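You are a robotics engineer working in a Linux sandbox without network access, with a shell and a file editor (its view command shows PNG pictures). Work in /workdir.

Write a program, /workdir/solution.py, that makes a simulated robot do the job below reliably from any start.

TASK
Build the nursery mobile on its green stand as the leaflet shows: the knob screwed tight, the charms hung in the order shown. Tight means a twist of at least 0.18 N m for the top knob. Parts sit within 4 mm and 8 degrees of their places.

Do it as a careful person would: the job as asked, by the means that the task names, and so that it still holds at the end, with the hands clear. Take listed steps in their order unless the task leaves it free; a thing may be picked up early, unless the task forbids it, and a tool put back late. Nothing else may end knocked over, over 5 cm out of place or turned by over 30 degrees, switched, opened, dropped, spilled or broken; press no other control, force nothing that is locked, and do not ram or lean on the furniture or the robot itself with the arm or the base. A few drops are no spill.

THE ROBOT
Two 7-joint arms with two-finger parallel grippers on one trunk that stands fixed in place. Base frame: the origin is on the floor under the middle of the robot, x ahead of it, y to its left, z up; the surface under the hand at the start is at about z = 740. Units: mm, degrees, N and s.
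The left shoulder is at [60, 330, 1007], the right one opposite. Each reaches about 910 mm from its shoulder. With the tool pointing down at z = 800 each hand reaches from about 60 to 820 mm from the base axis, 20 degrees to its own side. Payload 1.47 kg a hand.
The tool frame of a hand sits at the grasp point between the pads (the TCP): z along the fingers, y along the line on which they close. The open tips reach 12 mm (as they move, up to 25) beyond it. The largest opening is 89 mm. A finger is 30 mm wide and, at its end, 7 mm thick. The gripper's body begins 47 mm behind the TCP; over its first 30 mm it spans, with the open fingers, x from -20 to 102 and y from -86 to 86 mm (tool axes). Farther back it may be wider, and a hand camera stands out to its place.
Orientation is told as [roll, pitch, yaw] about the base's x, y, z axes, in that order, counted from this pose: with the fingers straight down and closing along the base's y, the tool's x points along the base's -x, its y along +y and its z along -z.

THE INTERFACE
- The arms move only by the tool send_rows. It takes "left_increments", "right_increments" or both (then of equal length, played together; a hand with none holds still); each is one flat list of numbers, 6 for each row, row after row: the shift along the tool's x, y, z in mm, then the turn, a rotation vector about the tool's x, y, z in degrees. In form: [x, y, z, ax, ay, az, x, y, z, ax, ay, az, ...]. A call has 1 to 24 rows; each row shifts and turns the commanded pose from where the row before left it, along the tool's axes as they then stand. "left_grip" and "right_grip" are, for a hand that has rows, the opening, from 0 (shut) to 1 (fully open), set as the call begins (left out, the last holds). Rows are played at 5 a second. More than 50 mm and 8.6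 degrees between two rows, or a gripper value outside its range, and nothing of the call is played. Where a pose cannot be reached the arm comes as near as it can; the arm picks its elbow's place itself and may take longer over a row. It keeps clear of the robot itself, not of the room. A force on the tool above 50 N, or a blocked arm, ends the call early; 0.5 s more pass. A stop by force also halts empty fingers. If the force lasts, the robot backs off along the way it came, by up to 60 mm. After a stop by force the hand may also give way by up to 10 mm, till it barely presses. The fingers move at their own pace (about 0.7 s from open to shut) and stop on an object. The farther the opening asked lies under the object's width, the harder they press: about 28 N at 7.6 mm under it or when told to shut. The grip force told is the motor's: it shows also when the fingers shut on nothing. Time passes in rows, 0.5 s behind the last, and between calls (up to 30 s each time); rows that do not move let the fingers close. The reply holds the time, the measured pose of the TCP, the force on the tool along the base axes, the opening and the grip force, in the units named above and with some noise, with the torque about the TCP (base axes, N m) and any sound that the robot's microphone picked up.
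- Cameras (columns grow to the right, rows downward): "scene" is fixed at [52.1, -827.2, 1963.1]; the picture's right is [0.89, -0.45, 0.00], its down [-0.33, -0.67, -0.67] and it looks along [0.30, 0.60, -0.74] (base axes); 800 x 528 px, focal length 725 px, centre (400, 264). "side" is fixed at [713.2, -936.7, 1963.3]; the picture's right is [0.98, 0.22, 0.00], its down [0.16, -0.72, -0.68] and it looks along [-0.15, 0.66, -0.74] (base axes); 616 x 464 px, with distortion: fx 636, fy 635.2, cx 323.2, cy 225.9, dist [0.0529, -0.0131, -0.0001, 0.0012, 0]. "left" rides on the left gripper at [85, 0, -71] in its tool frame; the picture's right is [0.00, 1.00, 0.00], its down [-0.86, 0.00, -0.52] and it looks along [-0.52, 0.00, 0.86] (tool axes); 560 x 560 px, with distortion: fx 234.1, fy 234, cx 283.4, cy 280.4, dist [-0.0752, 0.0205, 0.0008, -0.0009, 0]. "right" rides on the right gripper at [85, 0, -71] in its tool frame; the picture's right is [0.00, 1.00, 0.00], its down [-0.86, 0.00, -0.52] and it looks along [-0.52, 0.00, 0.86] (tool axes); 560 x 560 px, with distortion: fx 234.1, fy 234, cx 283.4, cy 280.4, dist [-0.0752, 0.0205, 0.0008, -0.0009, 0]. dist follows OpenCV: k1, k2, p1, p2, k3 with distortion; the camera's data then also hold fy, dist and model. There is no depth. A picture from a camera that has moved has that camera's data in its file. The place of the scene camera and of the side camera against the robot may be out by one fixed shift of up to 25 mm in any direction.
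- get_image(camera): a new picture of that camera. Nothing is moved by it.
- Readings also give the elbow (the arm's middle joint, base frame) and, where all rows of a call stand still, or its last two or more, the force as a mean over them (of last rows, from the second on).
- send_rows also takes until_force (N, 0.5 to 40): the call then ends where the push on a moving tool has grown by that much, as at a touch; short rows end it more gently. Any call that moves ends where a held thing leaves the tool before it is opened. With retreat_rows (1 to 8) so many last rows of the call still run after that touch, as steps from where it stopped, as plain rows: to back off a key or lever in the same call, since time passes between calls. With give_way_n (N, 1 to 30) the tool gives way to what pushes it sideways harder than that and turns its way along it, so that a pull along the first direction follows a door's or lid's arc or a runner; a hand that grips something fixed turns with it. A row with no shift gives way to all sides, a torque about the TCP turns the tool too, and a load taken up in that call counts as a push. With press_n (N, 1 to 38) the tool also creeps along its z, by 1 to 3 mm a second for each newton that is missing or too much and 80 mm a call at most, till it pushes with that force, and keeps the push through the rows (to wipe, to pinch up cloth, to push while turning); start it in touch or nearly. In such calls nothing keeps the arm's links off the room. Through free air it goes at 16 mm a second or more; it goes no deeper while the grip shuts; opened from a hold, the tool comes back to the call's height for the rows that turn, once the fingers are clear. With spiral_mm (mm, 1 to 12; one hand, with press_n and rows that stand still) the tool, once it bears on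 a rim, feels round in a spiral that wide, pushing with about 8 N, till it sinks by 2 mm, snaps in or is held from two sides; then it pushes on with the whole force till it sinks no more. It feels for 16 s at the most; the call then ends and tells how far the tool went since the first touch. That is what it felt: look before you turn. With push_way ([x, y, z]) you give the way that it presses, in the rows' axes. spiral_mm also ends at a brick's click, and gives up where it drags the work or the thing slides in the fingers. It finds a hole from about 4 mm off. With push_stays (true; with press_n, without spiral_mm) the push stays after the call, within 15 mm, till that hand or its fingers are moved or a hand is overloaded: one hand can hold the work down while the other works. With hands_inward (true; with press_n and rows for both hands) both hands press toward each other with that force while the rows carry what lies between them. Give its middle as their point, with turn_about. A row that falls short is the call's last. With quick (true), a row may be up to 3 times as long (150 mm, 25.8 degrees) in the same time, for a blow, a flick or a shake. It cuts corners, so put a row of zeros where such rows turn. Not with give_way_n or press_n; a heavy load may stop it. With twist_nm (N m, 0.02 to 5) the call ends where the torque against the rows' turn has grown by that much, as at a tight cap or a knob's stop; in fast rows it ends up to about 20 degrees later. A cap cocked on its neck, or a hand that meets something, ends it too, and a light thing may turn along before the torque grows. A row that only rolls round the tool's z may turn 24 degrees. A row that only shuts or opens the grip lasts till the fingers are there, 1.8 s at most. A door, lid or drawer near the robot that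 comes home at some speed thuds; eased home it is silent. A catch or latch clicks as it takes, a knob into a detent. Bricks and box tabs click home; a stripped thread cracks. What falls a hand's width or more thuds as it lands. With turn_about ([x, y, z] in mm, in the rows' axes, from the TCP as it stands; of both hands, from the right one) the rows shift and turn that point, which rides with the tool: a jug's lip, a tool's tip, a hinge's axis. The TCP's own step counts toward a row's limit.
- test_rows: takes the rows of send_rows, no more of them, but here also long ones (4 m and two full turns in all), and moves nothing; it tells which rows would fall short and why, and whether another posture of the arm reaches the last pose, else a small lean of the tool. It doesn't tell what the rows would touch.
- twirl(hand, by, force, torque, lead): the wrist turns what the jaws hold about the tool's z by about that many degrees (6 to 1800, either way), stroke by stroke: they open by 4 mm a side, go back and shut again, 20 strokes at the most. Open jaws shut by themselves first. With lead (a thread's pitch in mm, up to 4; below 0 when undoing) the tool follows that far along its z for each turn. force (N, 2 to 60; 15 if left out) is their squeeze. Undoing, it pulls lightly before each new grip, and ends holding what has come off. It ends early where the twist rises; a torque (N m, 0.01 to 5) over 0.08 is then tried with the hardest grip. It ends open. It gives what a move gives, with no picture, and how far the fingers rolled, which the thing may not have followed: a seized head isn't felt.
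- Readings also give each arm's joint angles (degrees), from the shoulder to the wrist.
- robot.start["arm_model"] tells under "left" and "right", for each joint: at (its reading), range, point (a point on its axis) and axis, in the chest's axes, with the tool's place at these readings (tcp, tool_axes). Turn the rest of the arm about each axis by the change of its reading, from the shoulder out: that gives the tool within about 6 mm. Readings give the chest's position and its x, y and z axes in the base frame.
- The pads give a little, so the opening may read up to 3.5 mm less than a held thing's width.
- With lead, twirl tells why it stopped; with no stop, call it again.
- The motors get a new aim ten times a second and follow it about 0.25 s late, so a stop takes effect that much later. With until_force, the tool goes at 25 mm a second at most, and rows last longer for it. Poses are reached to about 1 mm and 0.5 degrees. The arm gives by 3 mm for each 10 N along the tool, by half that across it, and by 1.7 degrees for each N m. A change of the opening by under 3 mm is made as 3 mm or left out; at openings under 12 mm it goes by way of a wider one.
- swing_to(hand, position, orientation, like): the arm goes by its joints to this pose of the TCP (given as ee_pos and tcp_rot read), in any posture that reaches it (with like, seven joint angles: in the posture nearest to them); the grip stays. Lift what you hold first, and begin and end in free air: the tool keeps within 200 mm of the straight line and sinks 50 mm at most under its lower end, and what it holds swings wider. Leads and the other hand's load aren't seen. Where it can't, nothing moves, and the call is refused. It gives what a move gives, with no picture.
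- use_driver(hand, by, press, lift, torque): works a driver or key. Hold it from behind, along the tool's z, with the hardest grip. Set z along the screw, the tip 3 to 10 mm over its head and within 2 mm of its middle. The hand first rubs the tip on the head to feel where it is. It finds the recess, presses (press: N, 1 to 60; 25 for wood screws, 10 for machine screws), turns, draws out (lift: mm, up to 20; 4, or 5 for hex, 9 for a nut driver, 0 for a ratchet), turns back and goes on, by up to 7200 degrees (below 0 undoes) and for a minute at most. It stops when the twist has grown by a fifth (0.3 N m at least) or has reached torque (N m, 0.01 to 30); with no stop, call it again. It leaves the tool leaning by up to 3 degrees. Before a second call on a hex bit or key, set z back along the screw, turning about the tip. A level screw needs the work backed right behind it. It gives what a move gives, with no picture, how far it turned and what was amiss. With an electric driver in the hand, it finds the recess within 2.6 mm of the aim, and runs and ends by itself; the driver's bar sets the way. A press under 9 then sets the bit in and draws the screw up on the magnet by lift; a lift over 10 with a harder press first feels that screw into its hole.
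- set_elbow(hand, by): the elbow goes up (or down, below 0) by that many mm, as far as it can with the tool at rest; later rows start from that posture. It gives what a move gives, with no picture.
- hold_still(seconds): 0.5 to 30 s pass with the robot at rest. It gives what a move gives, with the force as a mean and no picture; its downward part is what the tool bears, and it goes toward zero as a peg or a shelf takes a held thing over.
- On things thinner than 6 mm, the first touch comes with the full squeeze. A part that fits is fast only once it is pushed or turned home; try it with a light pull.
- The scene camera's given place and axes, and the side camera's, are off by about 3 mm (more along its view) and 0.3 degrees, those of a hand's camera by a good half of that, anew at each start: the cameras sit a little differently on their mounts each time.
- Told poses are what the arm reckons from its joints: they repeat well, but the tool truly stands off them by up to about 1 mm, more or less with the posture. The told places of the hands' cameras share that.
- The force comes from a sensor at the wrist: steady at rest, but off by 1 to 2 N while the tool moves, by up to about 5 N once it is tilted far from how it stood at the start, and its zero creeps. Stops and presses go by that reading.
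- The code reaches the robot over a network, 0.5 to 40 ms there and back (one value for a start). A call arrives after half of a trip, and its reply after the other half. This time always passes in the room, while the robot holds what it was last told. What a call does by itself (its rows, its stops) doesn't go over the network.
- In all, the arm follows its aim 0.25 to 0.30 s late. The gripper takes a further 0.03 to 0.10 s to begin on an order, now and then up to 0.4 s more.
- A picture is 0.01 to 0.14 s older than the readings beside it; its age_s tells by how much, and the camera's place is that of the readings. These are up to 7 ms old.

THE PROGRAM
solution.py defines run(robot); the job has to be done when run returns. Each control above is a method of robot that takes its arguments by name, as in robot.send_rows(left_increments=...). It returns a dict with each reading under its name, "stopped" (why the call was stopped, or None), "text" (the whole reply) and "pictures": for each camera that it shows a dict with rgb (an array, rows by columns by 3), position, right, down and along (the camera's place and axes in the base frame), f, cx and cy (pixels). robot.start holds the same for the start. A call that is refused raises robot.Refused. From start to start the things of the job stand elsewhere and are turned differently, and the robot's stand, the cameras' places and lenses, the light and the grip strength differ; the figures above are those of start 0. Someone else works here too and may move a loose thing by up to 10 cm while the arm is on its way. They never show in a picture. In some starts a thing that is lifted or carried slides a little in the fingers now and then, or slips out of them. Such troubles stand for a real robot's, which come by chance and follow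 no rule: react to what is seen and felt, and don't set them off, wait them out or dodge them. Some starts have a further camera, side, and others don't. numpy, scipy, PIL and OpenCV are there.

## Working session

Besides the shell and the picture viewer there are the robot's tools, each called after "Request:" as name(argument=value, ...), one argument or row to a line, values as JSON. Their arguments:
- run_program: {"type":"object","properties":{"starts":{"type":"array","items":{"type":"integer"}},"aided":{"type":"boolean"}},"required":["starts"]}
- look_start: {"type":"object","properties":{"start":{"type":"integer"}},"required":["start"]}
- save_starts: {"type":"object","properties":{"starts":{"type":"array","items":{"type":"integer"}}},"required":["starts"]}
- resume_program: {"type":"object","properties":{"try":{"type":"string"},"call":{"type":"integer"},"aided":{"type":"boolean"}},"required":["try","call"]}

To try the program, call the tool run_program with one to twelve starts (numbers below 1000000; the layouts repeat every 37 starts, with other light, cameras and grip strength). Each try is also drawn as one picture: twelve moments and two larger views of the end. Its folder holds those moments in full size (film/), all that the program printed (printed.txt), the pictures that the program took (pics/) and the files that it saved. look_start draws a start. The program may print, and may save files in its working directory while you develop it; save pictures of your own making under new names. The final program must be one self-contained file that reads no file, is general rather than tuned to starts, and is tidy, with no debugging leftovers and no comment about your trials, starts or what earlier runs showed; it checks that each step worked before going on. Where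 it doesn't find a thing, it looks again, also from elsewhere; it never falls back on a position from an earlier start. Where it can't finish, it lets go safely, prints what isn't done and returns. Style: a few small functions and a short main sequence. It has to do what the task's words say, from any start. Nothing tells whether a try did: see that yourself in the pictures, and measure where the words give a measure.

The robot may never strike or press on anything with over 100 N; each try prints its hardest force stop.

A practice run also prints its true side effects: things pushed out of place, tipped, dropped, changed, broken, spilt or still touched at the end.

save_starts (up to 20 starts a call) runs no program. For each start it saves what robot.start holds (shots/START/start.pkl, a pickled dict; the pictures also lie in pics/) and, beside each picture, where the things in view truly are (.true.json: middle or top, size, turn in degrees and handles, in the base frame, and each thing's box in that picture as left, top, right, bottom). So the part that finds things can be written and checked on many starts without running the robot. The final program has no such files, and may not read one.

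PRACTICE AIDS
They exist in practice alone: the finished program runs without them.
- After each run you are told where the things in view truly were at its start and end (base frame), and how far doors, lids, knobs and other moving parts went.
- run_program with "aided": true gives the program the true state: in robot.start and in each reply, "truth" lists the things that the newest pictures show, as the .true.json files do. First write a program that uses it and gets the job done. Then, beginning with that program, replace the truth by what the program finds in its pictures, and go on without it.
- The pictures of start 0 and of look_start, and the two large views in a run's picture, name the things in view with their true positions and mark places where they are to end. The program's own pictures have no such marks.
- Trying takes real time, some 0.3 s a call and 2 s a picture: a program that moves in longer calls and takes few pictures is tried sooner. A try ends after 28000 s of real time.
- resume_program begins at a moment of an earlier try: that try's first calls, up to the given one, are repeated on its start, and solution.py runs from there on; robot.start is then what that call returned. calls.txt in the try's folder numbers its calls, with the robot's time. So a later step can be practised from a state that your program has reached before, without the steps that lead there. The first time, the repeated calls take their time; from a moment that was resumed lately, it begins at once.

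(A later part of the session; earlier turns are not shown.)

View /workdir/tmp/m0.png

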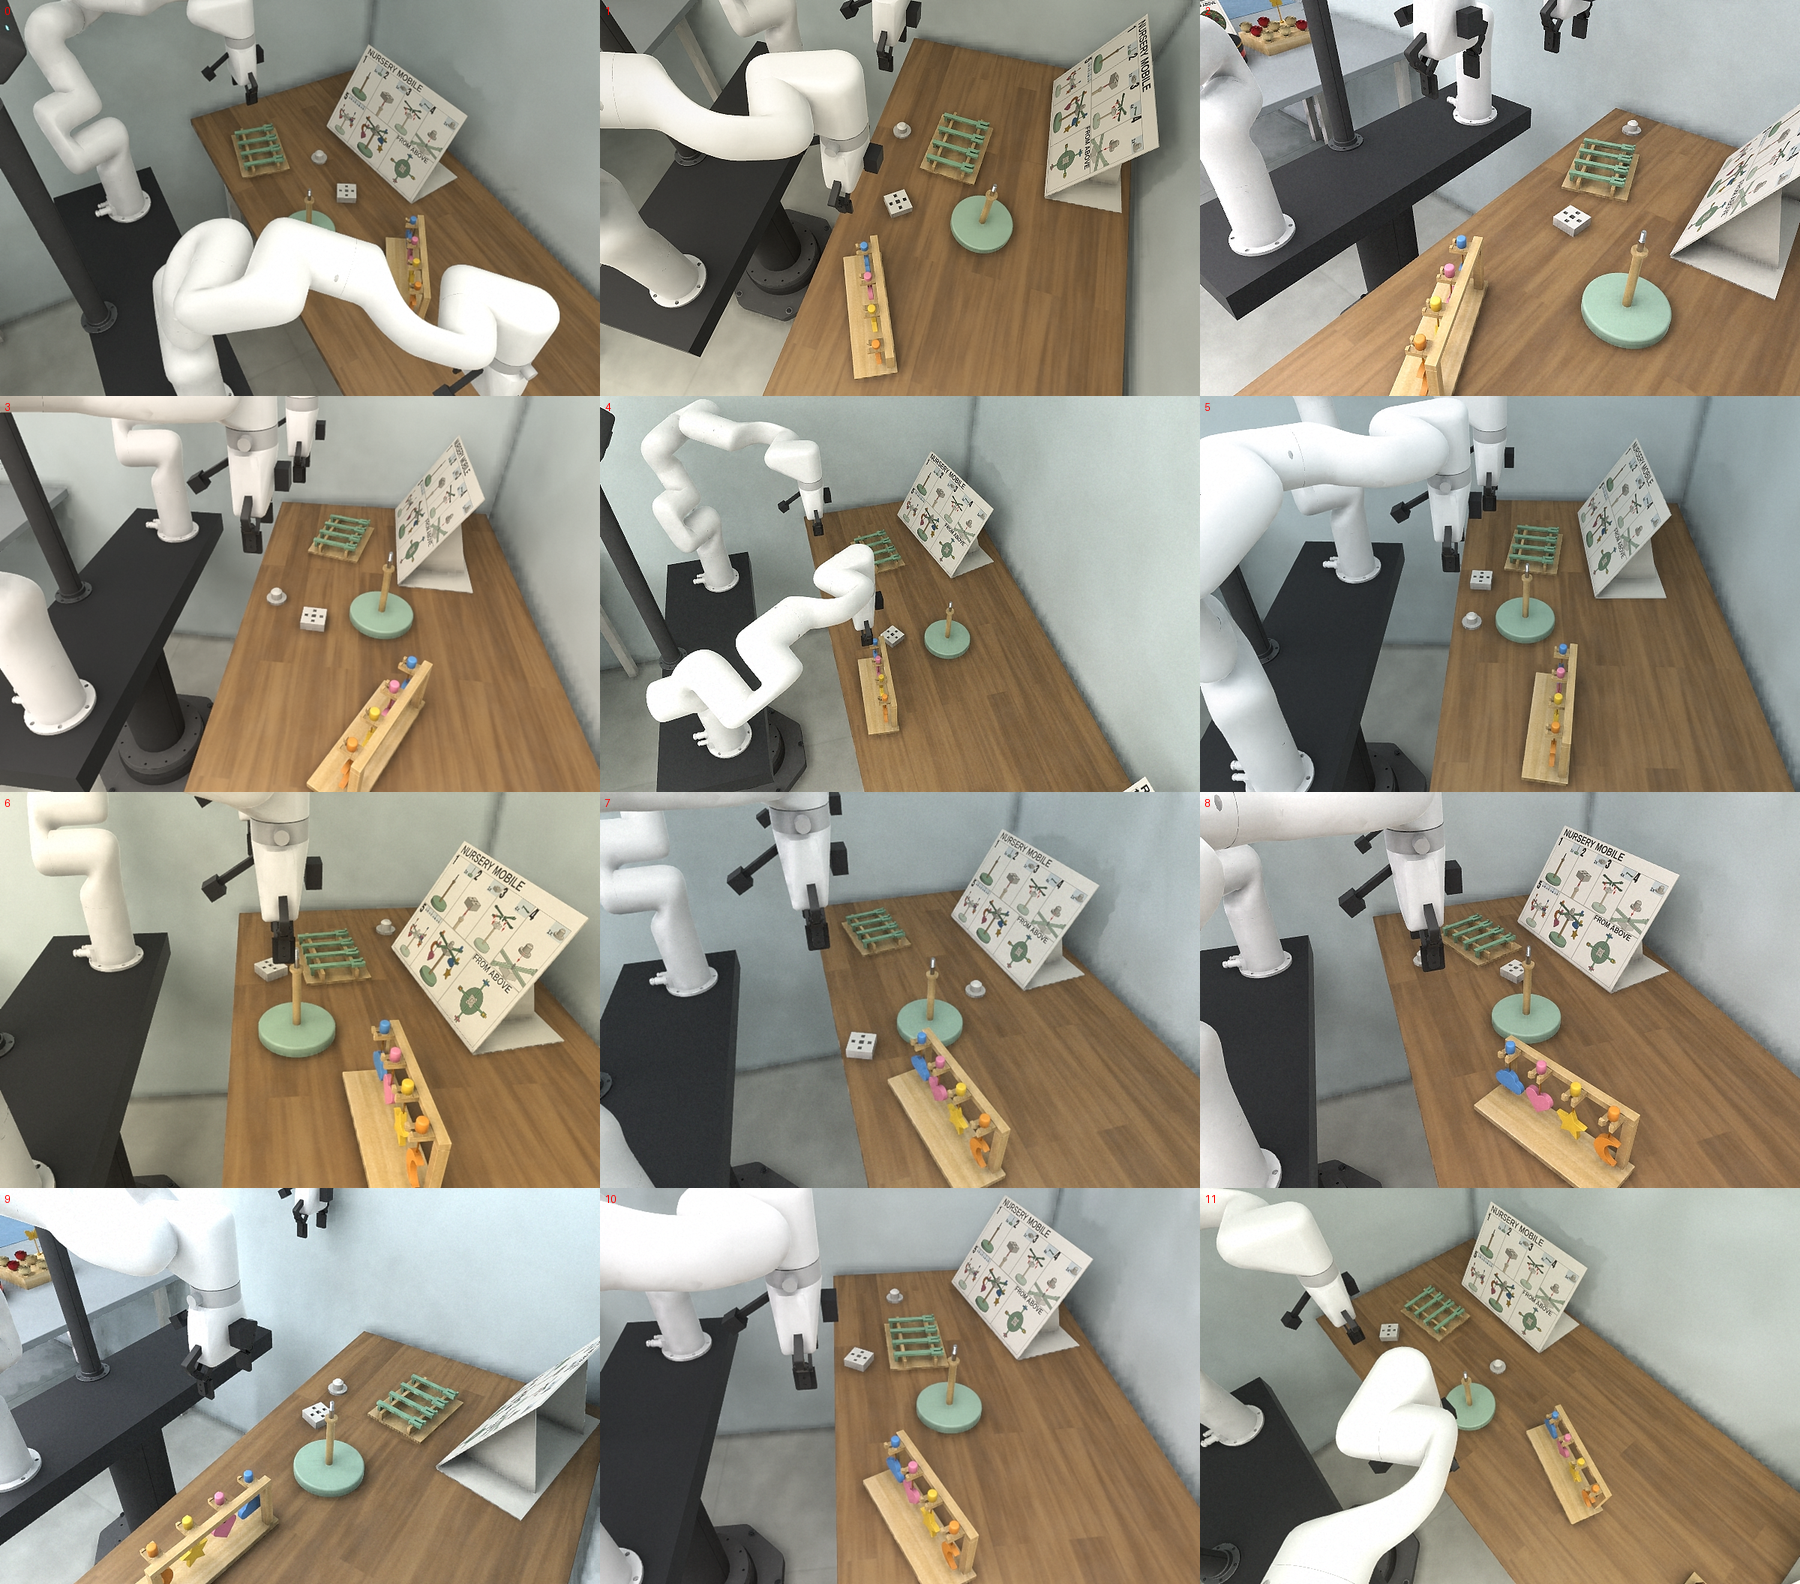

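View /workdir/tmp/m12.png

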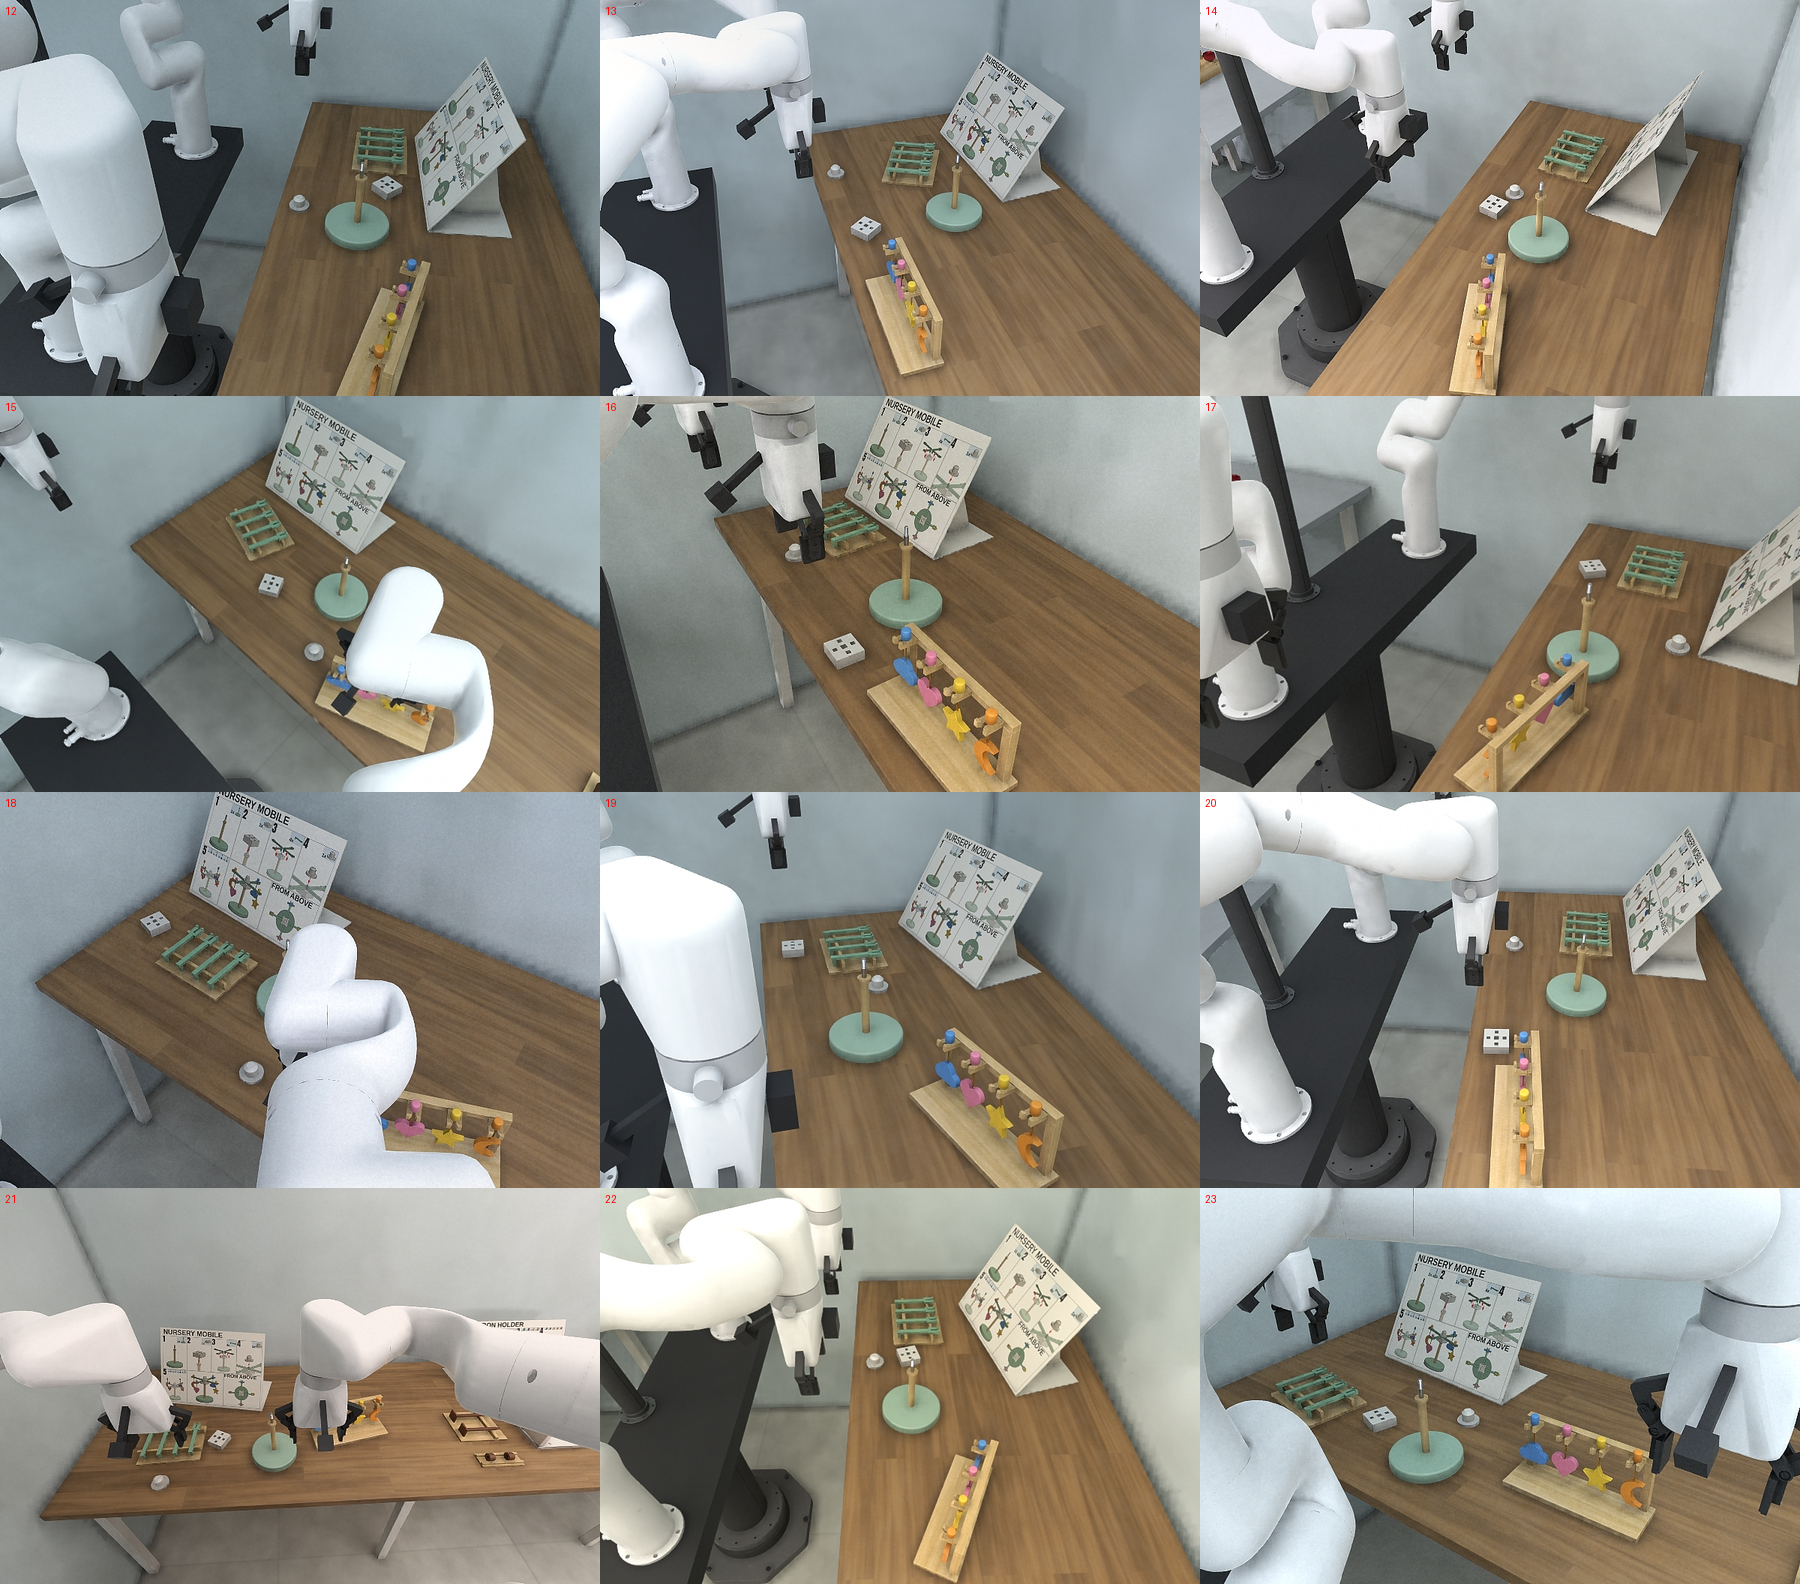

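View /workdir/tmp/m24.png

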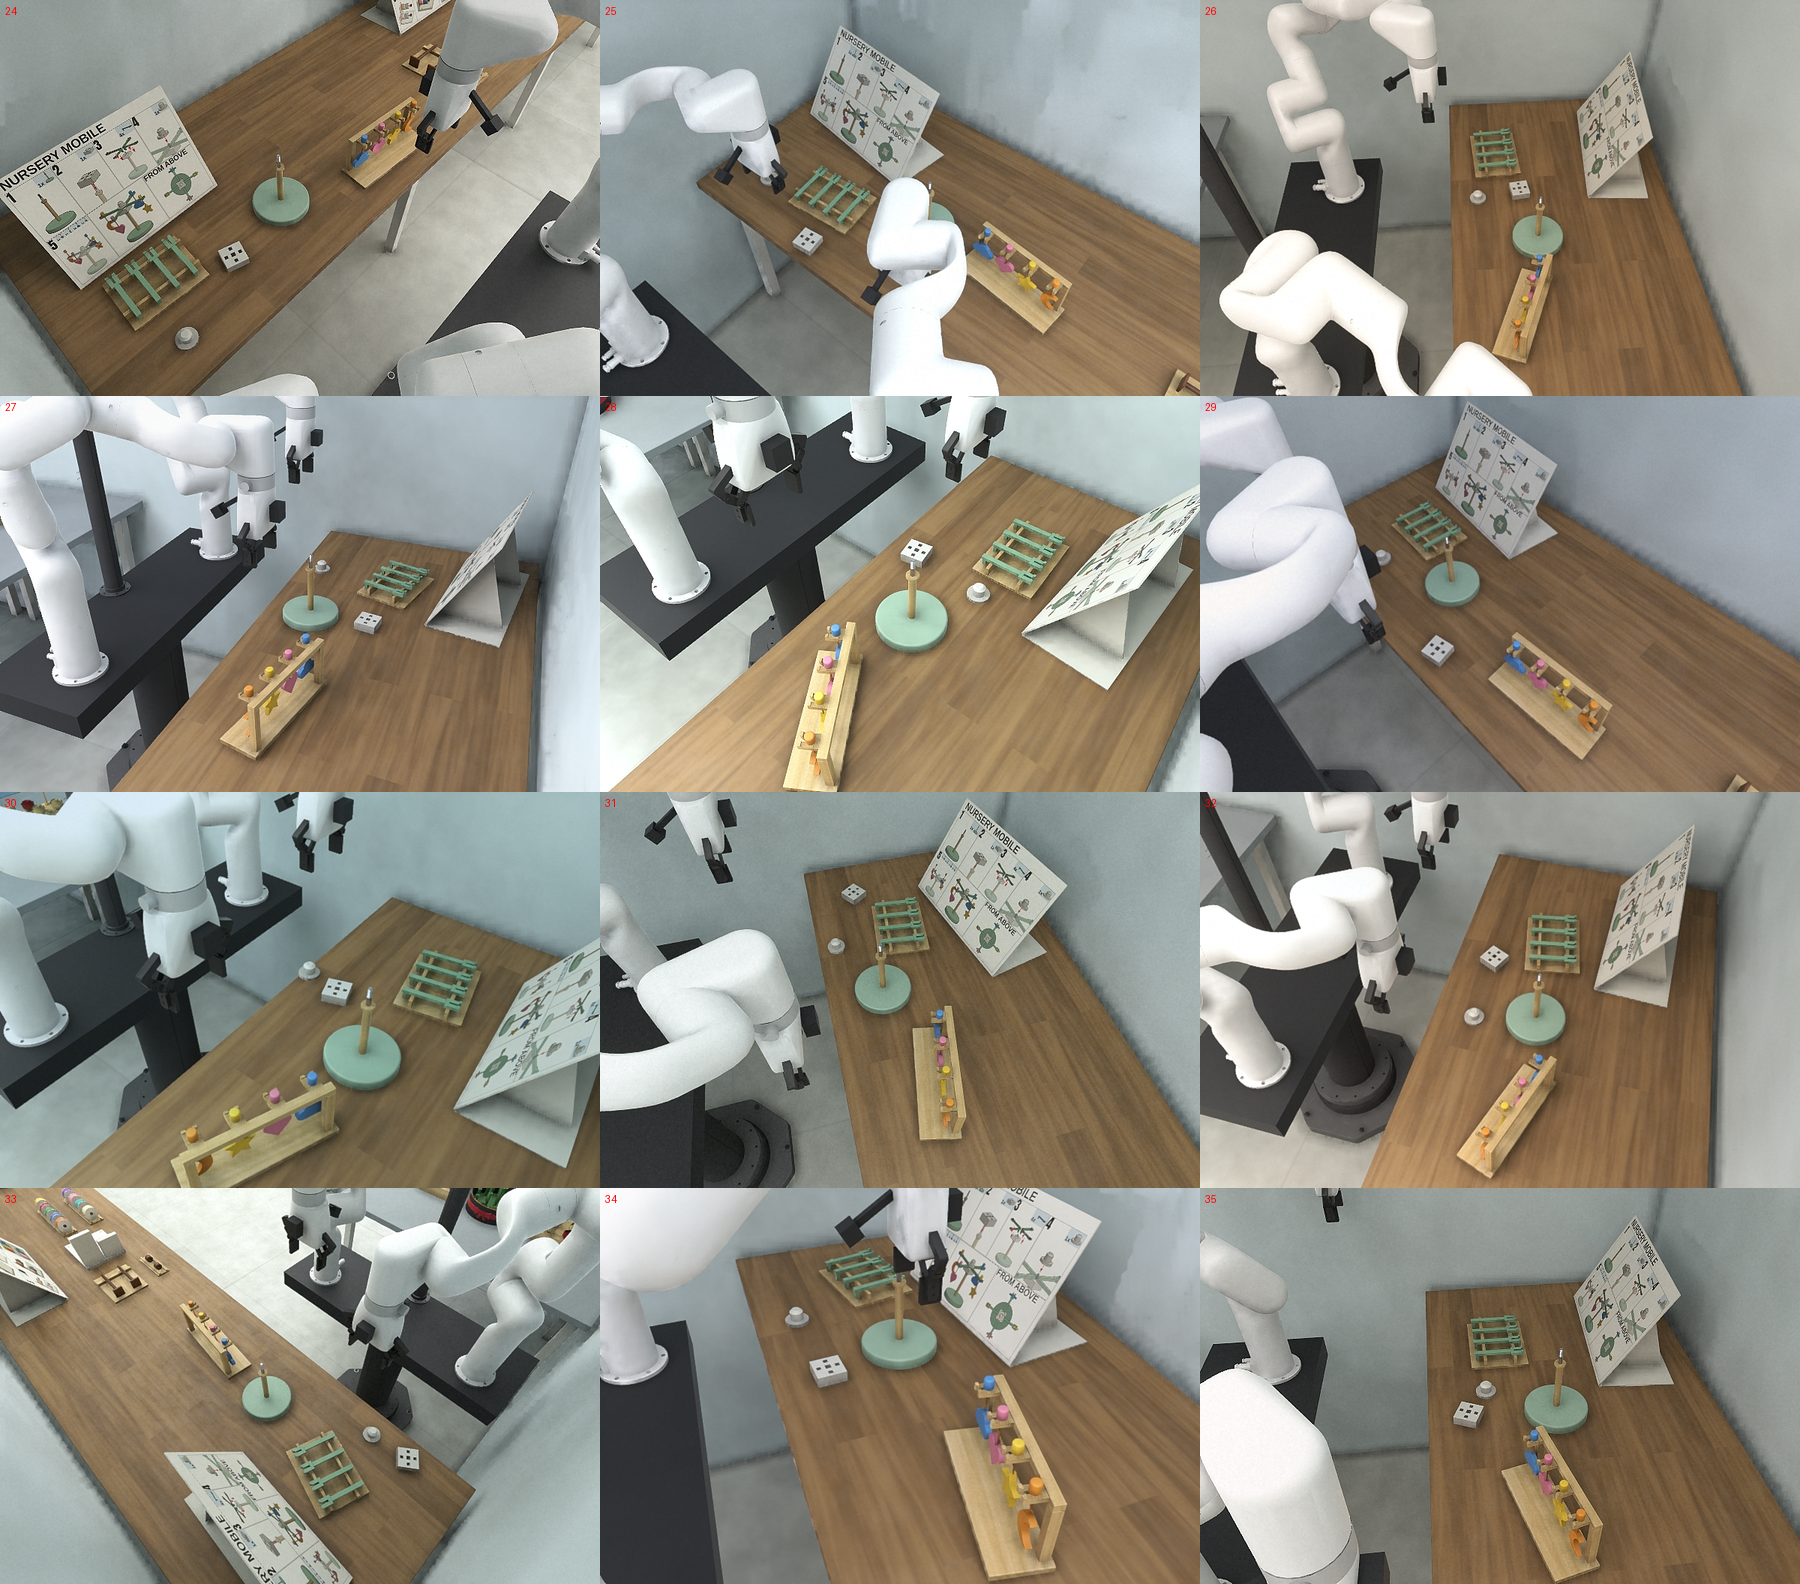

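```bash
cd /workdir; cat > tmp/tab2.py <<'E'
import json,pickle,glob,os
for s in range(37):
    st=pickle.load(open(f'shots/{s}/start.pkl','rb'))
    T={}
    for c in ('scene','left','right','side'):
        for x in json.load(open(f'shots/{s}/pics/000_{c}.true.json'))['things']: T[x['name']]=x
    lf=T.get('nursery mobile leaflet')
    print(s,[round(a) for a in st['left_joint angles']],[round(a) for a in st['right_joint angles']],round(st['pictures']['left']['f']),round(st['pictures']['right']['f']), lf and (lf['centre'],lf['size'],lf['yaw']))
    if s==3: print([v for k,v in T.items() if k in('charm rack','nursery mobile leaflet')], list(T))
E
python3 tmp/tab2.py; python3 -c "import numpy,scipy,cv2;print(numpy.__version__,scipy.__version__,cv2.__version__)"; pip list 2>/dev/null | head -30
```

```text
0 [68, -33, -49, 121, -25, 83, -153] [-8, 8, -31, 94, 4, 79, 140] 234 234 None
1 [38, -22, -16, 124, -6, 77, -156] [55, -10, -25, 116, -4, 73, -149] 234 234 None
2 [69, -28, -39, 118, -17, 85, -144] [44, -14, -5, 112, -1, 82, -141] 234 234 None
3 [78, -26, -57, 123, -22, 73, -149] [86, -23, -50, 114, -18, 81, -140] 234 234 ([833.0, 347.0, 873.0], [420.0, 193.0, 265.0], -92.0)
[{'name': 'nursery mobile leaflet', 'centre': [833.0, 347.0, 873.0], 'size': [420.0, 193.0, 265.0], 'yaw': -92.0, 'tilt': 0, 'foot_top_z': [740.0, 1005.0], 'box': [123, 135, 320, 290]}] ['mobile stand', 'mobile hub', 'mobile arm', 'star charm', 'cloud charm', 'moon charm', 'heart charm', 'top knob', 'parts board', 'charm stand', 'nursery mobile leaflet']
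4 [39, -19, -15, 123, -5, 75, -155] [98, -41, -68, 118, -38, 82, -138] 234 234 None
5 [56, -24, -39, 124, -15, 75, -157] [37, -9, 3, 106, 0, 83, -140] 234 234 ([810.0, 441.0, 873.0], [420.0, 193.0, 265.0], -88.0)
6 [84, -36, -49, 121, -26, 85, -136] [30, -6, 0, 116, 0, 70, -150] 234 234 None
7 [86, -35, -48, 115, -25, 90, -136] [46, -16, -9, 111, -2, 85, -142] 234 234 None
8 [40, -12, -13, 124, -3, 68, -152] [76, -40, -44, 126, -27, 85, -139] 234 234 None
9 [-41, -37, -7, 135, -4, 82, 134] [13, 4, 16, 104, -1, 73, -150] 234 234 None
10 [-42, -35, -5, 126, -3, 89, 134] [85, -25, -50, 116, -19, 81, -140] 234 234 None
11 [40, -15, -14, 120, -4, 74, -153] [80, -32, -49, 127, -24, 76, -138] 234 234 None
12 [36, -26, -16, 124, -7, 81, -158] [-48, -15, 9, 112, 2, 83, 140] 234 234 None
13 [61, -30, -23, 121, -11, 87, -139] [48, -19, -11, 118, -4, 80, -142] 234 234 None
14 [36, -24, -15, 119, -6, 85, -157] [42, -8, -14, 118, -2, 70, -150] 234 234 None
15 [-21, -18, -28, 114, -8, 81, 133] [47, -9, -18, 112, -3, 76, -150] 234 234 None
16 [37, -25, -17, 127, -7, 76, -157] [83, -21, -50, 118, -17, 77, -141] 234 234 None
17 [106, -44, -80, 99, -43, 90, -151] [-48, -15, 9, 113, 2, 82, 141] 234 234 ([953.0, 330.0, 873.0], [420.0, 193.0, 265.0], -95.0)
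18 [-53, -15, -1, 110, 0, 84, 126] [30, 0, 4, 112, 0, 68, -147] 234 234 None
19 [38, -20, -15, 122, -5, 77, -155] [-42, -14, -3, 127, -1, 67, 135] 234 234 None
20 [-45, -37, -3, 136, -2, 80, 133] [83, -20, -52, 124, -17, 70, -141] 234 234 None
21 [81, -47, -46, 126, -32, 90, -134] [46, -14, -7, 117, -2, 77, -141] 234 234 None
22 [39, -15, -14, 124, -4, 71, -154] [83, -27, -49, 116, -20, 83, -139] 234 234 None
23 [40, -10, -12, 119, -2, 71, -151] [-56, -15, 7, 110, 2, 84, 131] 234 234 None
24 [-48, -37, -6, 144, -4, 72, 129] [49, -18, -11, 119, -3, 79, -141] 234 234 None
25 [65, -23, -49, 124, -18, 73, -156] [83, -19, -51, 120, -15, 73, -141] 234 234 None
26 [66, -45, -36, 124, -24, 95, -143] [3, 10, -36, 102, 6, 70, 145] 234 234 None
27 [34, -30, -16, 126, -8, 83, -159] [55, -10, -25, 117, -4, 72, -149] 234 234 None
28 [5, 5, 22, 105, -2, 71, -152] [74, -44, -40, 122, -27, 94, -139] 234 234 ([845.0, 212.0, 873.0], [420.0, 193.0, 265.0], -94.0)
29 [39, -18, -15, 126, -5, 72, -154] [48, -19, -11, 118, -4, 81, -142] 234 234 None
30 [40, -15, -14, 120, -4, 75, -153] [100, -35, -70, 117, -34, 79, -139] 234 234 None
31 [54, -40, -30, 124, -19, 93, -150] [53, -10, -24, 121, -4, 68, -149] 234 234 None
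32 [61, -22, -22, 116, -8, 85, -139] [76, -40, -45, 128, -27, 84, -138] 234 234 None
33 [42, -10, -14, 118, -2, 72, -151] [59, -26, -21, 120, -9, 85, -140] 234 234 None
34 [-58, -35, 34, 123, 18, 87, 150] [16, 16, 23, 91, -6, 74, -140] 234 234 None
35 [-42, -36, -6, 132, -3, 84, 133] [-55, -16, 17, 112, 4, 83, 140] 234 234 None
36 [-55, -33, 46, 127, 23, 78, 160] [5, 16, 30, 90, -8, 77, -144] 234 234 None
2.3.5 1.16.1 4.12.0
```

```bash
mkdir -p /workdir/dev; cd /workdir; cat > dev/base.py <<'E'
import numpy as np, cv2, pickle
from scipy.spatial.transform import Rotation as Rot
R0 = np.diag([-1.0, 1.0, -1.0])
def rot(rpy): return Rot.from_euler('xyz', rpy, degrees=True).as_matrix() @ R0
def down(yaw): return rot([0, 0, yaw])
def rpy(R): return Rot.from_matrix(R @ R0).as_euler('xyz', degrees=True)
def vec(a): return np.array([np.cos(np.radians(a)), np.sin(np.radians(a)), 0.0])
UP = np.array([0, 0, 1.0])
CAM = np.array([85.0, 0, -71]); ALONG = np.array([-0.517, 0, 0.856])
class Dev:
    def __init__(s, robot):
        s.r = robot; s.last = robot.start; s.T = {}; s.note(robot.start); s.n = 0; s.shots = []
    def note(s, rep):
        s.last = rep
        t = rep.get('truth')
        if t:
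            if isinstance(t, dict): t = t.get('things', t)
            arms = [x for x in t if x['name'] == 'mobile arm']
            for x in t: s.T[x['name']] = x
            if arms: s.T['arms'] = arms
        return rep
    def pose(s, h): return np.array(s.last[h + '_ee_pos'], float), rot(s.last[h + '_tcp_rot'])
    def rows(s, p, R, p1, R1, step=40, turn=8):
        rv = Rot.from_matrix(R.T @ R1).as_rotvec(degrees=True)
        n = int(max(1, np.ceil(np.linalg.norm(p1 - p) / step), np.ceil(np.linalg.norm(rv) / turn)))
        out = []
        for i in range(n):
            Ri = R @ Rot.from_rotvec(rv * i / n, degrees=True).as_matrix()
            out.append(list(Ri.T @ (p1 - p) / n) + list(rv / n))
        return out
    def send(s, h, rows, grip=None, **k):
        for i in range(0, len(rows), 24):
            a = {h + '_increments': [float(v) for r in rows[i:i + 24] for v in r]}
            if grip is not None: a[h + '_grip'] = float(grip)
            rep = s.note(s.r.send_rows(**a, **k))
            if rep['stopped']: print('STOP', rep['stopped']); break
        return rep
    def go(s, h, p1, R1=None, step=40, turn=8, grip=None, **k):
        p, R = s.pose(h)
        R1 = R if R1 is None else R1
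        p1 = np.array(p1, float)
        rep = s.send(h, s.rows(p, R, p1, R1, step, turn), grip, **k)
        p, R = s.pose(h)
        print('go', h, p1.round(1), rpy(R1).round(1), 'err', (p - p1).round(1), Rot.from_matrix(R @ R1.T).as_rotvec(degrees=True).round(1), 'F', rep[h + '_contact_force'], 'w', rep[h + '_gripper_width'], 'J', np.round(rep[h + '_joint angles']), 't', rep['time_s'])
        return rep
    def swing(s, h, p1, R1, like=None):
        k = {} if like is None else dict(like=like)
        try:
            rep = s.note(s.r.swing_to(hand=h, position=[float(v) for v in p1], orientation=[float(v) for v in rpy(R1)], **k))
        except s.r.Refused as e:
            print('refused', e); return None
        p, R = s.pose(h)
        print('swing', h, np.round(p1, 1), rpy(R1).round(1), 'err', (p - p1).round(1), 'J', np.round(rep[h + '_joint angles']), 't', rep['time_s'], rep['stopped'])
        return rep
    def pic(s, h, name):
        rep = s.note(s.r.get_image(camera=h))
        P = rep['pictures'][h]
        s.shots.append(dict(name=name, pic=P, truth=rep.get('truth'), read={k: v for k, v in rep.items() if k not in ('pictures', 'truth')}))
        return P
    def save(s):
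        pickle.dump(s.shots, open('shots.pkl', 'wb'))
    def view(s, h, target, R, dist, name, swing=False):
        p = np.array(target, float) - R @ (CAM + ALONG * dist)
        if swing:
            if s.swing(h, p, R) is None: return
        else: s.go(h, p, R)
        return s.pic(h, name)
E
cat > dev/e1.py <<'E'
def run(robot):
    d = Dev(robot)
    print(type(robot.start['truth']), str(robot.start['truth'])[:300])
    T = d.T
    try:
        lf = np.array(T['nursery mobile leaflet']['centre'])
        d.view('left', lf + [-10, 0, 0], rot([0, -20, 0]), 260, 'leaf')
        print(d.last['text'])
        d.view('left', lf + [-50, -110, -60], rot([0, -20, 0]), 170, 'leaf2')
        d.view('left', lf + [-50, 70, -60], rot([0, -20, 0]), 170, 'leaf3')
        d.view('left', lf + [30, 70, 50], rot([0, -20, 0]), 170, 'leaf4')
        d.view('left', lf + [30, -90, 50], rot([0, -20, 0]), 170, 'leaf5')
        b = np.array(T['parts board']['centre'])
        d.go('left', [500, 300, 1000], down(0))
        d.view('left', b, down(-15), 180, 'board')
        d.view('left', b, rot([0, 30, -15]), 160, 'boardtop')
        d.go('left', [500, 300, 950], down(0))
        d.view('left', b + [20, -70, 10], rot([0, -30, 75]), 150, 'boardside', True)
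        d.go('left', d.pose('left')[0] + [0, 0, 150])
        d.swing('left', [450, 300, 1000], down(0))
        d.go('right', [400, -350, 1050], down(0))
        k = np.array(T['top knob']['centre']); hb = np.array(T['mobile hub']['centre']); st = np.array(T['mobile stand']['centre'])
        d.go('left', [420, 60, 950], down(0))
        d.view('left', k, down(0), 140, 'knob')
        d.go('left', [500, -20, 900], down(0))
        d.view('left', hb, down(0), 140, 'hub')
        d.go('left', [550, 0, 1000], down(0))
        d.view('left', st + [0, 0, 80], down(0), 140, 'stud')
        d.view('left', st + [0, 0, 80], rot([0, -40, 0]), 140, 'stud2')
        d.go('left', [450, 300, 1050], down(0))
        c = np.array(T['heart charm']['centre'])
        d.view('right', c + [0, 0, 30], rot([0, -35, -30]), 170, 'charm1')
        d.view('right', c + [0, 0, 45], rot([0, 0, -30]), 140, 'charm2')
        d.view('right', c + [0, 0, 45], rot([0, 30, -30]), 140, 'charm3')
        d.go('right', d.pose('right')[0] + [0, 0, 100])
        d.view('right', np.array(T['moon charm']['centre']) + [0, 0, 45], rot([0, -35, 60]), 140, 'charm4', True)
        print(d.last['text'])
    finally:
        d.save()
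E
cat dev/base.py dev/e1.py > solution.py
```

```text
(no output)
```

Request:
run_program(
  starts=[3],
  aided=true,
)

```text
start 3: the program crashed; ended at 2 s after 2 calls; force stops 0; side effects: none; picture: runs/003_start3/film.png
truly, at the start (base frame, mm): mobile stand middle [682.0, 9.0, 835.0], turned 64.0 degrees; mobile hub middle [523.0, -28.0, 751.0], turned 178.0 degrees; mobile arm middle [591.0, 418.0, 766.0], turned -15.0 degrees; mobile arm middle [579.0, 369.0, 766.0], turned -15.0 degrees; mobile arm middle [566.0, 321.0, 766.0], turned -15.0 degrees; mobile arm middle [554.0, 272.0, 766.0], turned -15.0 degrees; star charm middle [648.0, -365.0, 828.0], turned -120.0 degrees; cloud charm middle [714.0, -250.0, 832.0], turned -120.0 degrees; moon charm middle [616.0, -422.0, 827.0], turned -120.0 degrees; heart charm middle [681.0, -308.0, 827.0], turned -120.0 degrees; top knob middle [421.0, 46.0, 756.0], turned 135.0 degrees; parts board middle [574.0, 345.0, 755.0], turned -105.0 degrees; charm stand middle [656.0, -331.0, 804.0], turned 150.0 degrees; nursery mobile leaflet middle [833.0, 347.0, 873.0], turned -92.0 degrees
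truly, at the end (base frame, mm): mobile stand middle [682.0, 9.0, 835.0], turned 64.0 degrees; mobile hub middle [523.0, -28.0, 751.0], turned 178.0 degrees; mobile arm middle [591.0, 418.0, 766.0], turned -15.0 degrees; mobile arm middle [579.0, 369.0, 766.0], turned -15.0 degrees; mobile arm middle [566.0, 321.0, 766.0], turned -15.0 degrees; mobile arm middle [554.0, 272.0, 766.0], turned -15.0 degrees; star charm middle [648.0, -365.0, 828.0], turned -120.0 degrees; cloud charm middle [714.0, -250.0, 832.0], turned -120.0 degrees; moon charm middle [616.0, -422.0, 827.0], turned -120.0 degrees; heart charm middle [681.0, -308.0, 827.0], turned -120.0 degrees; top knob middle [421.0, 46.0, 756.0], turned 135.0 degrees; nursery mobile leaflet middle [833.0, 347.0, 873.0], turned -92.0 degrees; parts board middle [574.0, 345.0, 755.0], turned -105.0 degrees; charm stand middle [656.0, -331.0, 804.0], turned 150.0 degrees
<class 'list'> [{'name': 'mobile stand', 'centre': [682.0, 9.0, 835.0], 'size': [150.0, 150.0, 189.0], 'yaw': 64.0, 'tilt': 0, 'foot_top_z': [740.0, 929.0]}, {'name': 'mobile hub', 'centre': [523.0, -28.0, 751.0], 'size': [56.0, 56.0, 22.0], 'yaw': 178.0, 'tilt': 0, 'foot_top_z': [740.0, 762.0]}, {'name': 'mobile 
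go left [724.7 347.  998.5] [  0. -20.   0.] err [-0.3 -0.1 -0.1] [0.3 0.2 0. ] F [0.3, -0.2, 0.7] w 88.9 J [ 134.  -37. -118.   86.  -41.   58. -159.] t 2.4
taken
Traceback (most recent call last):
  File "solution.py", line 76, in run
    d.view('left', lf + [-50, -110, -60], rot([0, -20, 0]), 170, 'leaf2')
    ~~~~~~^^^^^^^^^^^^^^^^^^^^^^^^^^^^^^^^^^^^^^^^^^^^^^^^^^^^^^^^^^^^^^^
  File "solution.py", line 66, in view
    else: s.go(h, p, R)
          ~~~~^^^^^^^^^
  File "solution.py", line 39, in go
    p, R = s.pose(h)
           ~~~~~~^^^
  File "solution.py", line 22, in pose
    def pose(s, h): return np.array(s.last[h + '_ee_pos'], float), rot(s.last[h + '_tcp_rot'])
                                    ~~~~~~^^^^^^^^^^^^^^^
KeyError: 'left_ee_pos'
```

```bash
cd /workdir; sed -i "s/        s.last = rep$/        if 'left_ee_pos' in rep or 'right_ee_pos' in rep: s.last = {**s.last, **rep}/; s/for k, v in rep.items() if k not in ('pictures'/for k, v in s.last.items() if k not in ('pictures'/" dev/base.py; cat dev/base.py dev/e1.py > solution.py; ls -R runs/003_start3; cat runs/003_start3/calls.txt
```

```text
runs/003_start3:
calls.txt
film
film.png
pics
printed.txt
shots.pkl
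solution.py

runs/003_start3/film:
00_0s.png
01_0s.png
02_0s.png
03_0s.png
04_0s.png
05_0s.png
06_2s.png
07_2s.png
08_2s.png
09_2s.png
10_2s.png
11_2s.png

runs/003_start3/pics:
000_left.json
000_left.png
000_right.json
000_right.png
000_scene.json
000_scene.png
000_side.json
000_side.png
002_left.json
002_left.png
1 2.4 s send_rows
2 2.4 s get_image
```

Request:
run_program(
  starts=[3],
  aided=true,
)

```text
start 3: the program ran to its end; ended at 56 s after 42 calls; force stops 0; side effects: none; picture: runs/004_start3/film.png
truly, at the start (base frame, mm): mobile stand middle [682.0, 9.0, 835.0], turned 64.0 degrees; mobile hub middle [523.0, -28.0, 751.0], turned 178.0 degrees; mobile arm middle [591.0, 418.0, 766.0], turned -15.0 degrees; mobile arm middle [579.0, 369.0, 766.0], turned -15.0 degrees; mobile arm middle [566.0, 321.0, 766.0], turned -15.0 degrees; mobile arm middle [554.0, 272.0, 766.0], turned -15.0 degrees; star charm middle [648.0, -365.0, 828.0], turned -120.0 degrees; cloud charm middle [714.0, -250.0, 832.0], turned -120.0 degrees; moon charm middle [616.0, -422.0, 827.0], turned -120.0 degrees; heart charm middle [681.0, -308.0, 827.0], turned -120.0 degrees; top knob middle [421.0, 46.0, 756.0], turned 135.0 degrees; parts board middle [574.0, 345.0, 755.0], turned -105.0 degrees; charm stand middle [656.0, -331.0, 804.0], turned 150.0 degrees; nursery mobile leaflet middle [833.0, 347.0, 873.0], turned -92.0 degrees
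truly, at the end (base frame, mm): mobile stand middle [682.0, 9.0, 835.0], turned 64.0 degrees; mobile hub middle [523.0, -28.0, 751.0], turned 178.0 degrees; mobile arm middle [591.0, 418.0, 766.0], turned -15.0 degrees; mobile arm middle [579.0, 369.0, 766.0], turned -15.0 degrees; mobile arm middle [566.0, 321.0, 766.0], turned -15.0 degrees; mobile arm middle [554.0, 272.0, 766.0], turned -15.0 degrees; star charm middle [648.0, -365.0, 828.0], turned -120.0 degrees; cloud charm middle [714.0, -250.0, 832.0], turned -120.0 degrees; moon charm middle [616.0, -422.0, 827.0], turned -120.0 degrees; heart charm middle [681.0, -308.0, 827.0], turned -120.0 degrees; top knob middle [421.0, 46.0, 756.0], turned 135.0 degrees; charm stand middle [656.0, -331.0, 804.0], turned 150.0 degrees; parts board middle [574.0, 345.0, 755.0], turned -105.0 degrees; nursery mobile leaflet middle [833.0, 347.0, 873.0], turned -92.0 degrees
 J [  92.   25.  -55.  127.   32.   43. -165.] t 31.9
go left [500. -20. 900.] [0. 0. 0.] err [-0.7  0.7  0.5] [ 0.   0.1 -0.1] F [0.2, 0.2, 0.0] w 88.9 J [  83.   32.  -54.  100.   29.   64. -160.] t 33.3
go left [535.6 -28.  799.8] [0. 0. 0.] err [ 0.6 -0.6 -0. ] [-0.1  0.1 -0.1] F [0.2, -0.2, 0.0] w 88.9 J [  73.   46.  -46.   94.   38.   57. -166.] t 34.6
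go left [ 550.    0. 1000.] [0. 0. 0.] err [-1.   0.8  0.7] [-0.2  0.   0. ] F [0.3, -0.2, -0.1] w 88.9 J [  72.   33.  -54.   80.   26.   80. -162.] t 36.5
go left [694.6   9.  963.8] [0. 0. 0.] err [-24.3  -1.5   5.7] [ 0.  -0.2  0.1] F [0.3, -0.1, -0.3] w 88.9 J [  35.   64.  -42.   21.   37.   99. -159.] t 38.0
go left [660.3   9.  960.5] [  0. -40.   0.] err [0.2 1.1 1.2] [-0.2 -0.2  0.1] F [0.6, 0.0, 0.4] w 88.9 J [  83.   39.  -60.  104.   24.   22. -160.] t 39.7
go left [ 450.  300. 1050.] [0. 0. 0.] err [ 0.1 -1.2  1.2] [ 0.2 -0.1 -0.1] F [0.3, -0.4, 0.1] w 88.9 J [  76.  -35.  -54.  119.  -28.   84. -150.] t 42.7
go right [ 641.9 -285.4  916.4] [  0. -35. -30.] err [-1.  -1.1 -0.4] [ 0.2  0.1 -0. ] F [0.1, 0.0, -0.2] w 88.9 J [  70.   24.  -64.  125.   -4.   18. -133.] t 45.8
go right [ 691.9 -314.3  920.8] [  0.   0. -30.] err [0.5 0.7 0.5] [-0.2 -0.1 -0. ] F [0.0, 0.1, -0.1] w 88.9 J [  25.   39.  -35.   76.   22.   71. -160.] t 47.4
go right [ 711.6 -325.7  908. ] [  0.  30. -30.] err [-9.3  5.7  5.9] [ -7.2 -12.1   0.1] F [0.2, -0.4, -0.1] w 88.9 J [   3.   65.  -25.   25.   29.  107. -156.] t 49.4
go right [ 702.3 -320.  1013.9] [ -0.2  15.9 -30. ] err [ -2.6  -0.4 -89. ] [ 0.  -0.1  0.1] F [-0.2, -0.3, 0.0] w 88.9 J [   3.   64.  -22.   24.   26.  107. -155.] t 50.6
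swing right [ 607.2 -437.3  919.2] [ -0. -35.  60.] err [0.3 0.4 0.2] J [-11.  17. -14. 108.  46.  60.  70.] t 55.7 None
time_s: 55.7
left_ee_pos: [450.3, 298.9, 1051.9]
left_tcp_rot: [0.3, 0.2, -0.1]
left_contact_force: [0.1, -0.4, 0.3]
left_torque: [0.06, 0.02, -0.01]
left_gripper_width: 88.9
left_finger_force: 0.0
left_joint angles: [75.6, -34.7, -54.2, 118.6, -27.8, 84.5, -150.2]
left_elbow: [66.1, 478.1, 1265.0]
right_ee_pos: [607.5, -436.9, 919.4]
right_tcp_rot: [-0.1, -34.9, 60.1]
right_contact_force: [-0.2, 0.0, 0.1]
right_torque: [-0.01, -0.01, -0.02]
right_gripper_width: 88.9
right_finger_force: 0.0
right_joint angles: [-10.6, 17.4, -13.5, 108.5, 46.3, 59.6, 70.4]
right_elbow: [192.0, -367.0, 1271.0]
chest position: [0.1, 0.1, 1006.9]
chest axes: [[1.0, 0.0, 0.0], [0.0, 1.0, 0.0], [0.0, 0.0, 1.0]]
stops so far: 5
```

```bash
cd /workdir; head -c 3800 runs/004_start3/printed.txt | tail -n +2 | cut -c1-230; cat > dev/mont.py <<'E'
import sys,pickle,numpy as np,cv2
def mont(ims,cols,fn,scale=1):
    ims=[cv2.resize(i,None,fx=scale,fy=scale,interpolation=cv2.INTER_CUBIC if scale>1 else cv2.INTER_AREA) for i in ims]
    h=max(i.shape[0] for i in ims);w=max(i.shape[1] for i in ims)
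    W=np.zeros((h*((len(ims)+cols-1)//cols),w*cols,3),np.uint8)
    for k,i in enumerate(ims): W[k//cols*h:k//cols*h+i.shape[0],k%cols*w:k%cols*w+i.shape[1]]=i
    cv2.imwrite(fn,W[...,::-1])
if __name__=='__main__':
    S=pickle.load(open(f'runs/{sys.argv[1]}/shots.pkl','rb'))
    names=sys.argv[2].split(',');cols=int(sys.argv[3]);sc=float(sys.argv[4])
    box=[int(v) for v in sys.argv[5].split(',')] if len(sys.argv)>5 else [0,0,560,450]
    ims=[]
    for n in names:
        for s in S:
            if s['name']==n or (n.endswith('*') and s['name'].startswith(n[:-1])):
                im=s['pic']['rgb'][box[1]:box[3],box[0]:box[2]]
                if len(sys.argv)>6: im=im[::-1,::-1]
                im=np.ascontiguousarray(im); cv2.putText(im,s['name'],(2,10),0,0.35,(255,0,0),1); ims.append(im)
    mont(ims,cols,'tmp/a.png',sc)
E
python3 dev/mont.py 004_start3 leaf2,leaf3,leaf4,leaf5 2 1.5 0,0,560,450 r
```

```text
go left [724.7 347.  998.5] [  0. -20.   0.] err [-0.3  0.2  0.2] [ 0.2 -0.  -0.1] F [-0.2, -0.4, 0.4] w 88.9 J [ 133.  -38. -118.   86.  -41.   58. -159.] t 2.4
time_s: 2.4
left_ee_pos: [724.4, 347.2, 998.7]
left_tcp_rot: [0.2, -20.0, -0.2]
left_contact_force: [-0.2, -0.4, 0.4]
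left_torque: [0.05, 0.0, 0.03]
left_gripper_width: 88.9
left_finger_force: 0.1
left_joint angles: [133.3, -37.5, -118.0, 86.3, -41.0, 57.6, -159.0]
left_elbow: [229.9, 442.1, 1224.0]
right_ee_pos: [434.9, -158.5, 1064.1]
right_tcp_rot: [0.0, -0.1, 0.0]
right_contact_force: [0.2, 0.0, -0.2]
right_torque: [-0.01, 0.04, -0.01]
right_gripper_width: 88.9
right_finger_force: 0.0
right_joint angles: [85.6, -22.7, -50.5, 114.2, -17.6, 81.1, -139.8]
right_elbow: [94.0, -414.9, 1290.0]
left joints allow a turn about the tool's z of: [20.0, -350.0]
chest position: [0.1, 0.1, 1006.9]
chest axes: [[1.0, -0.0001, 0.0], [0.0001, 1.0, 0.0], [0.0, 0.0, 1.0]]
go left [754.8 237.  882. ] [  0. -20.   0.] err [0.4 0.5 0.1] [-0.3 -0.2  0.2] F [0.2, 0.3, 0.3] w 88.9 J [ 152.  -49. -129.   83.  -52.   49. -143.] t 4.8
STOP stopped in row 5 (left hand): the arm was blocked (forearm on something outside); the commanded pose is now the measured one
go left [754.8 417.  882. ] [  0. -20.   0.] err [ 0.5 -5.9  1. ] [ 0.1  0.3 -0.3] F [0.2, 0.0, 0.2] w 88.9 J [ 135.  -51. -126.   84.  -49.   49. -161.] t 6.6
go left [834.8 417.  992. ] [  0. -20.   0.] err [-5.1  0.4 -7.6] [0.2 0.2 0.1] F [0.1, 0.2, 0.4] w 88.9 J [ 160.  -66. -124.   28.  -50.   77. -176.] t 8.5
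go left [834.8 257.  992. ] [  0. -20.   0.] err [-2.   0.6 -0.2] [-0.3 -0.4 -0. ] F [0.4, 0.0, 0.3] w 88.9 J [ 175.  -68. -118.   24.  -61.   80. -164.] t 10.5
STOP stopped in row 9 (left hand): the arm was blocked (forearm on something outside); the commanded pose is now the measured one
go left [ 500.  300. 1000.] [0. 0. 0.] err [ 57.7 -10.    1.7] [ 0.4 -3.7  0.1] F [0.2, 0.0, 0.2] w 88.9 J [ 109.  -44.  -81.  107.  -47.   82. -142.] t 13.7
STOP stopped in row 3 (left hand): the arm was blocked (forearm on something outside); the commanded pose is now the measured one
go left [566.2 347.1 838.1] [  0.   0. -15.] err [ -8.2 -50.6 145.2] [ 0.3 -3.1 13.5] F [0.6, 0.7, 0.2] w 88.9 J [ 108.  -42.  -84.  109.  -45.   78. -146.] t 15.4
go left [607.8 336.  811. ] [  0.  30. -15.] err [-0.3  0.  -0.4] [-0.   0.2 -0.1] F [-0.1, 0.0, -0.2] w 88.9 J [ 152.  -68. -118.   62.  -51.  107. -170.] t 17.1
STOP stopped in row 5 (left hand): the arm was blocked; the commanded pose is now the measured one
go left [500. 300. 950.] [0. 0. 0.] err [ 32.8  10.  -41. ] [ 1.1  8.6 -4.3] F [0.1, -0.2, 0.1] w 88.9 J [ 115.  -42.  -96.  110.  -41.   80. -151.] t 19.5
swing left [588.2 253.5 818.4] [  0. -30.  75.] err [ 0.1  0.4 -0.6] J [ 57.  33. -43. 114. -12.  44. -78.] t 21.7 None
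go left [588.3 253.9 967.8] [ -0.3 -30.   75. ] err [ 1.  -0.7  1.3] [0.  0.1 0.2] F [0.2, 0.2, 0.2] w 88.9 J [ 63.  19. -49. 104. -18.  64. -81.] t 23.9
swing left [ 450  300 1000] [0. 0. 0.] err [ 6.2 -0.2  4.4] J [  79.  -37.  -59.  125.  -34.   79. -143.] t 26.0 stopped (left hand): the arm was blocked (forearm on something outside); the commanded pose is now the measured one
go right [ 400. -350. 1050.] [0. 0. 0.] err [0.9 1.7 0. ] [ 0.  -0.1  0. ] F [-0.1, -0.2, 0.0] w 88.9 J [  66.  -48.  -47.  127.  -33.   90. -150.] t 28.4
go left [420.  60. 950.] [0. 0. 0.] err [ 0.7 -0.4 -0.4] [ 0.2 -0.1  0.1] F [0.2, -0.3, -0.1] w 88.9 J [ 112.   -8.  -72.  122.   -
```

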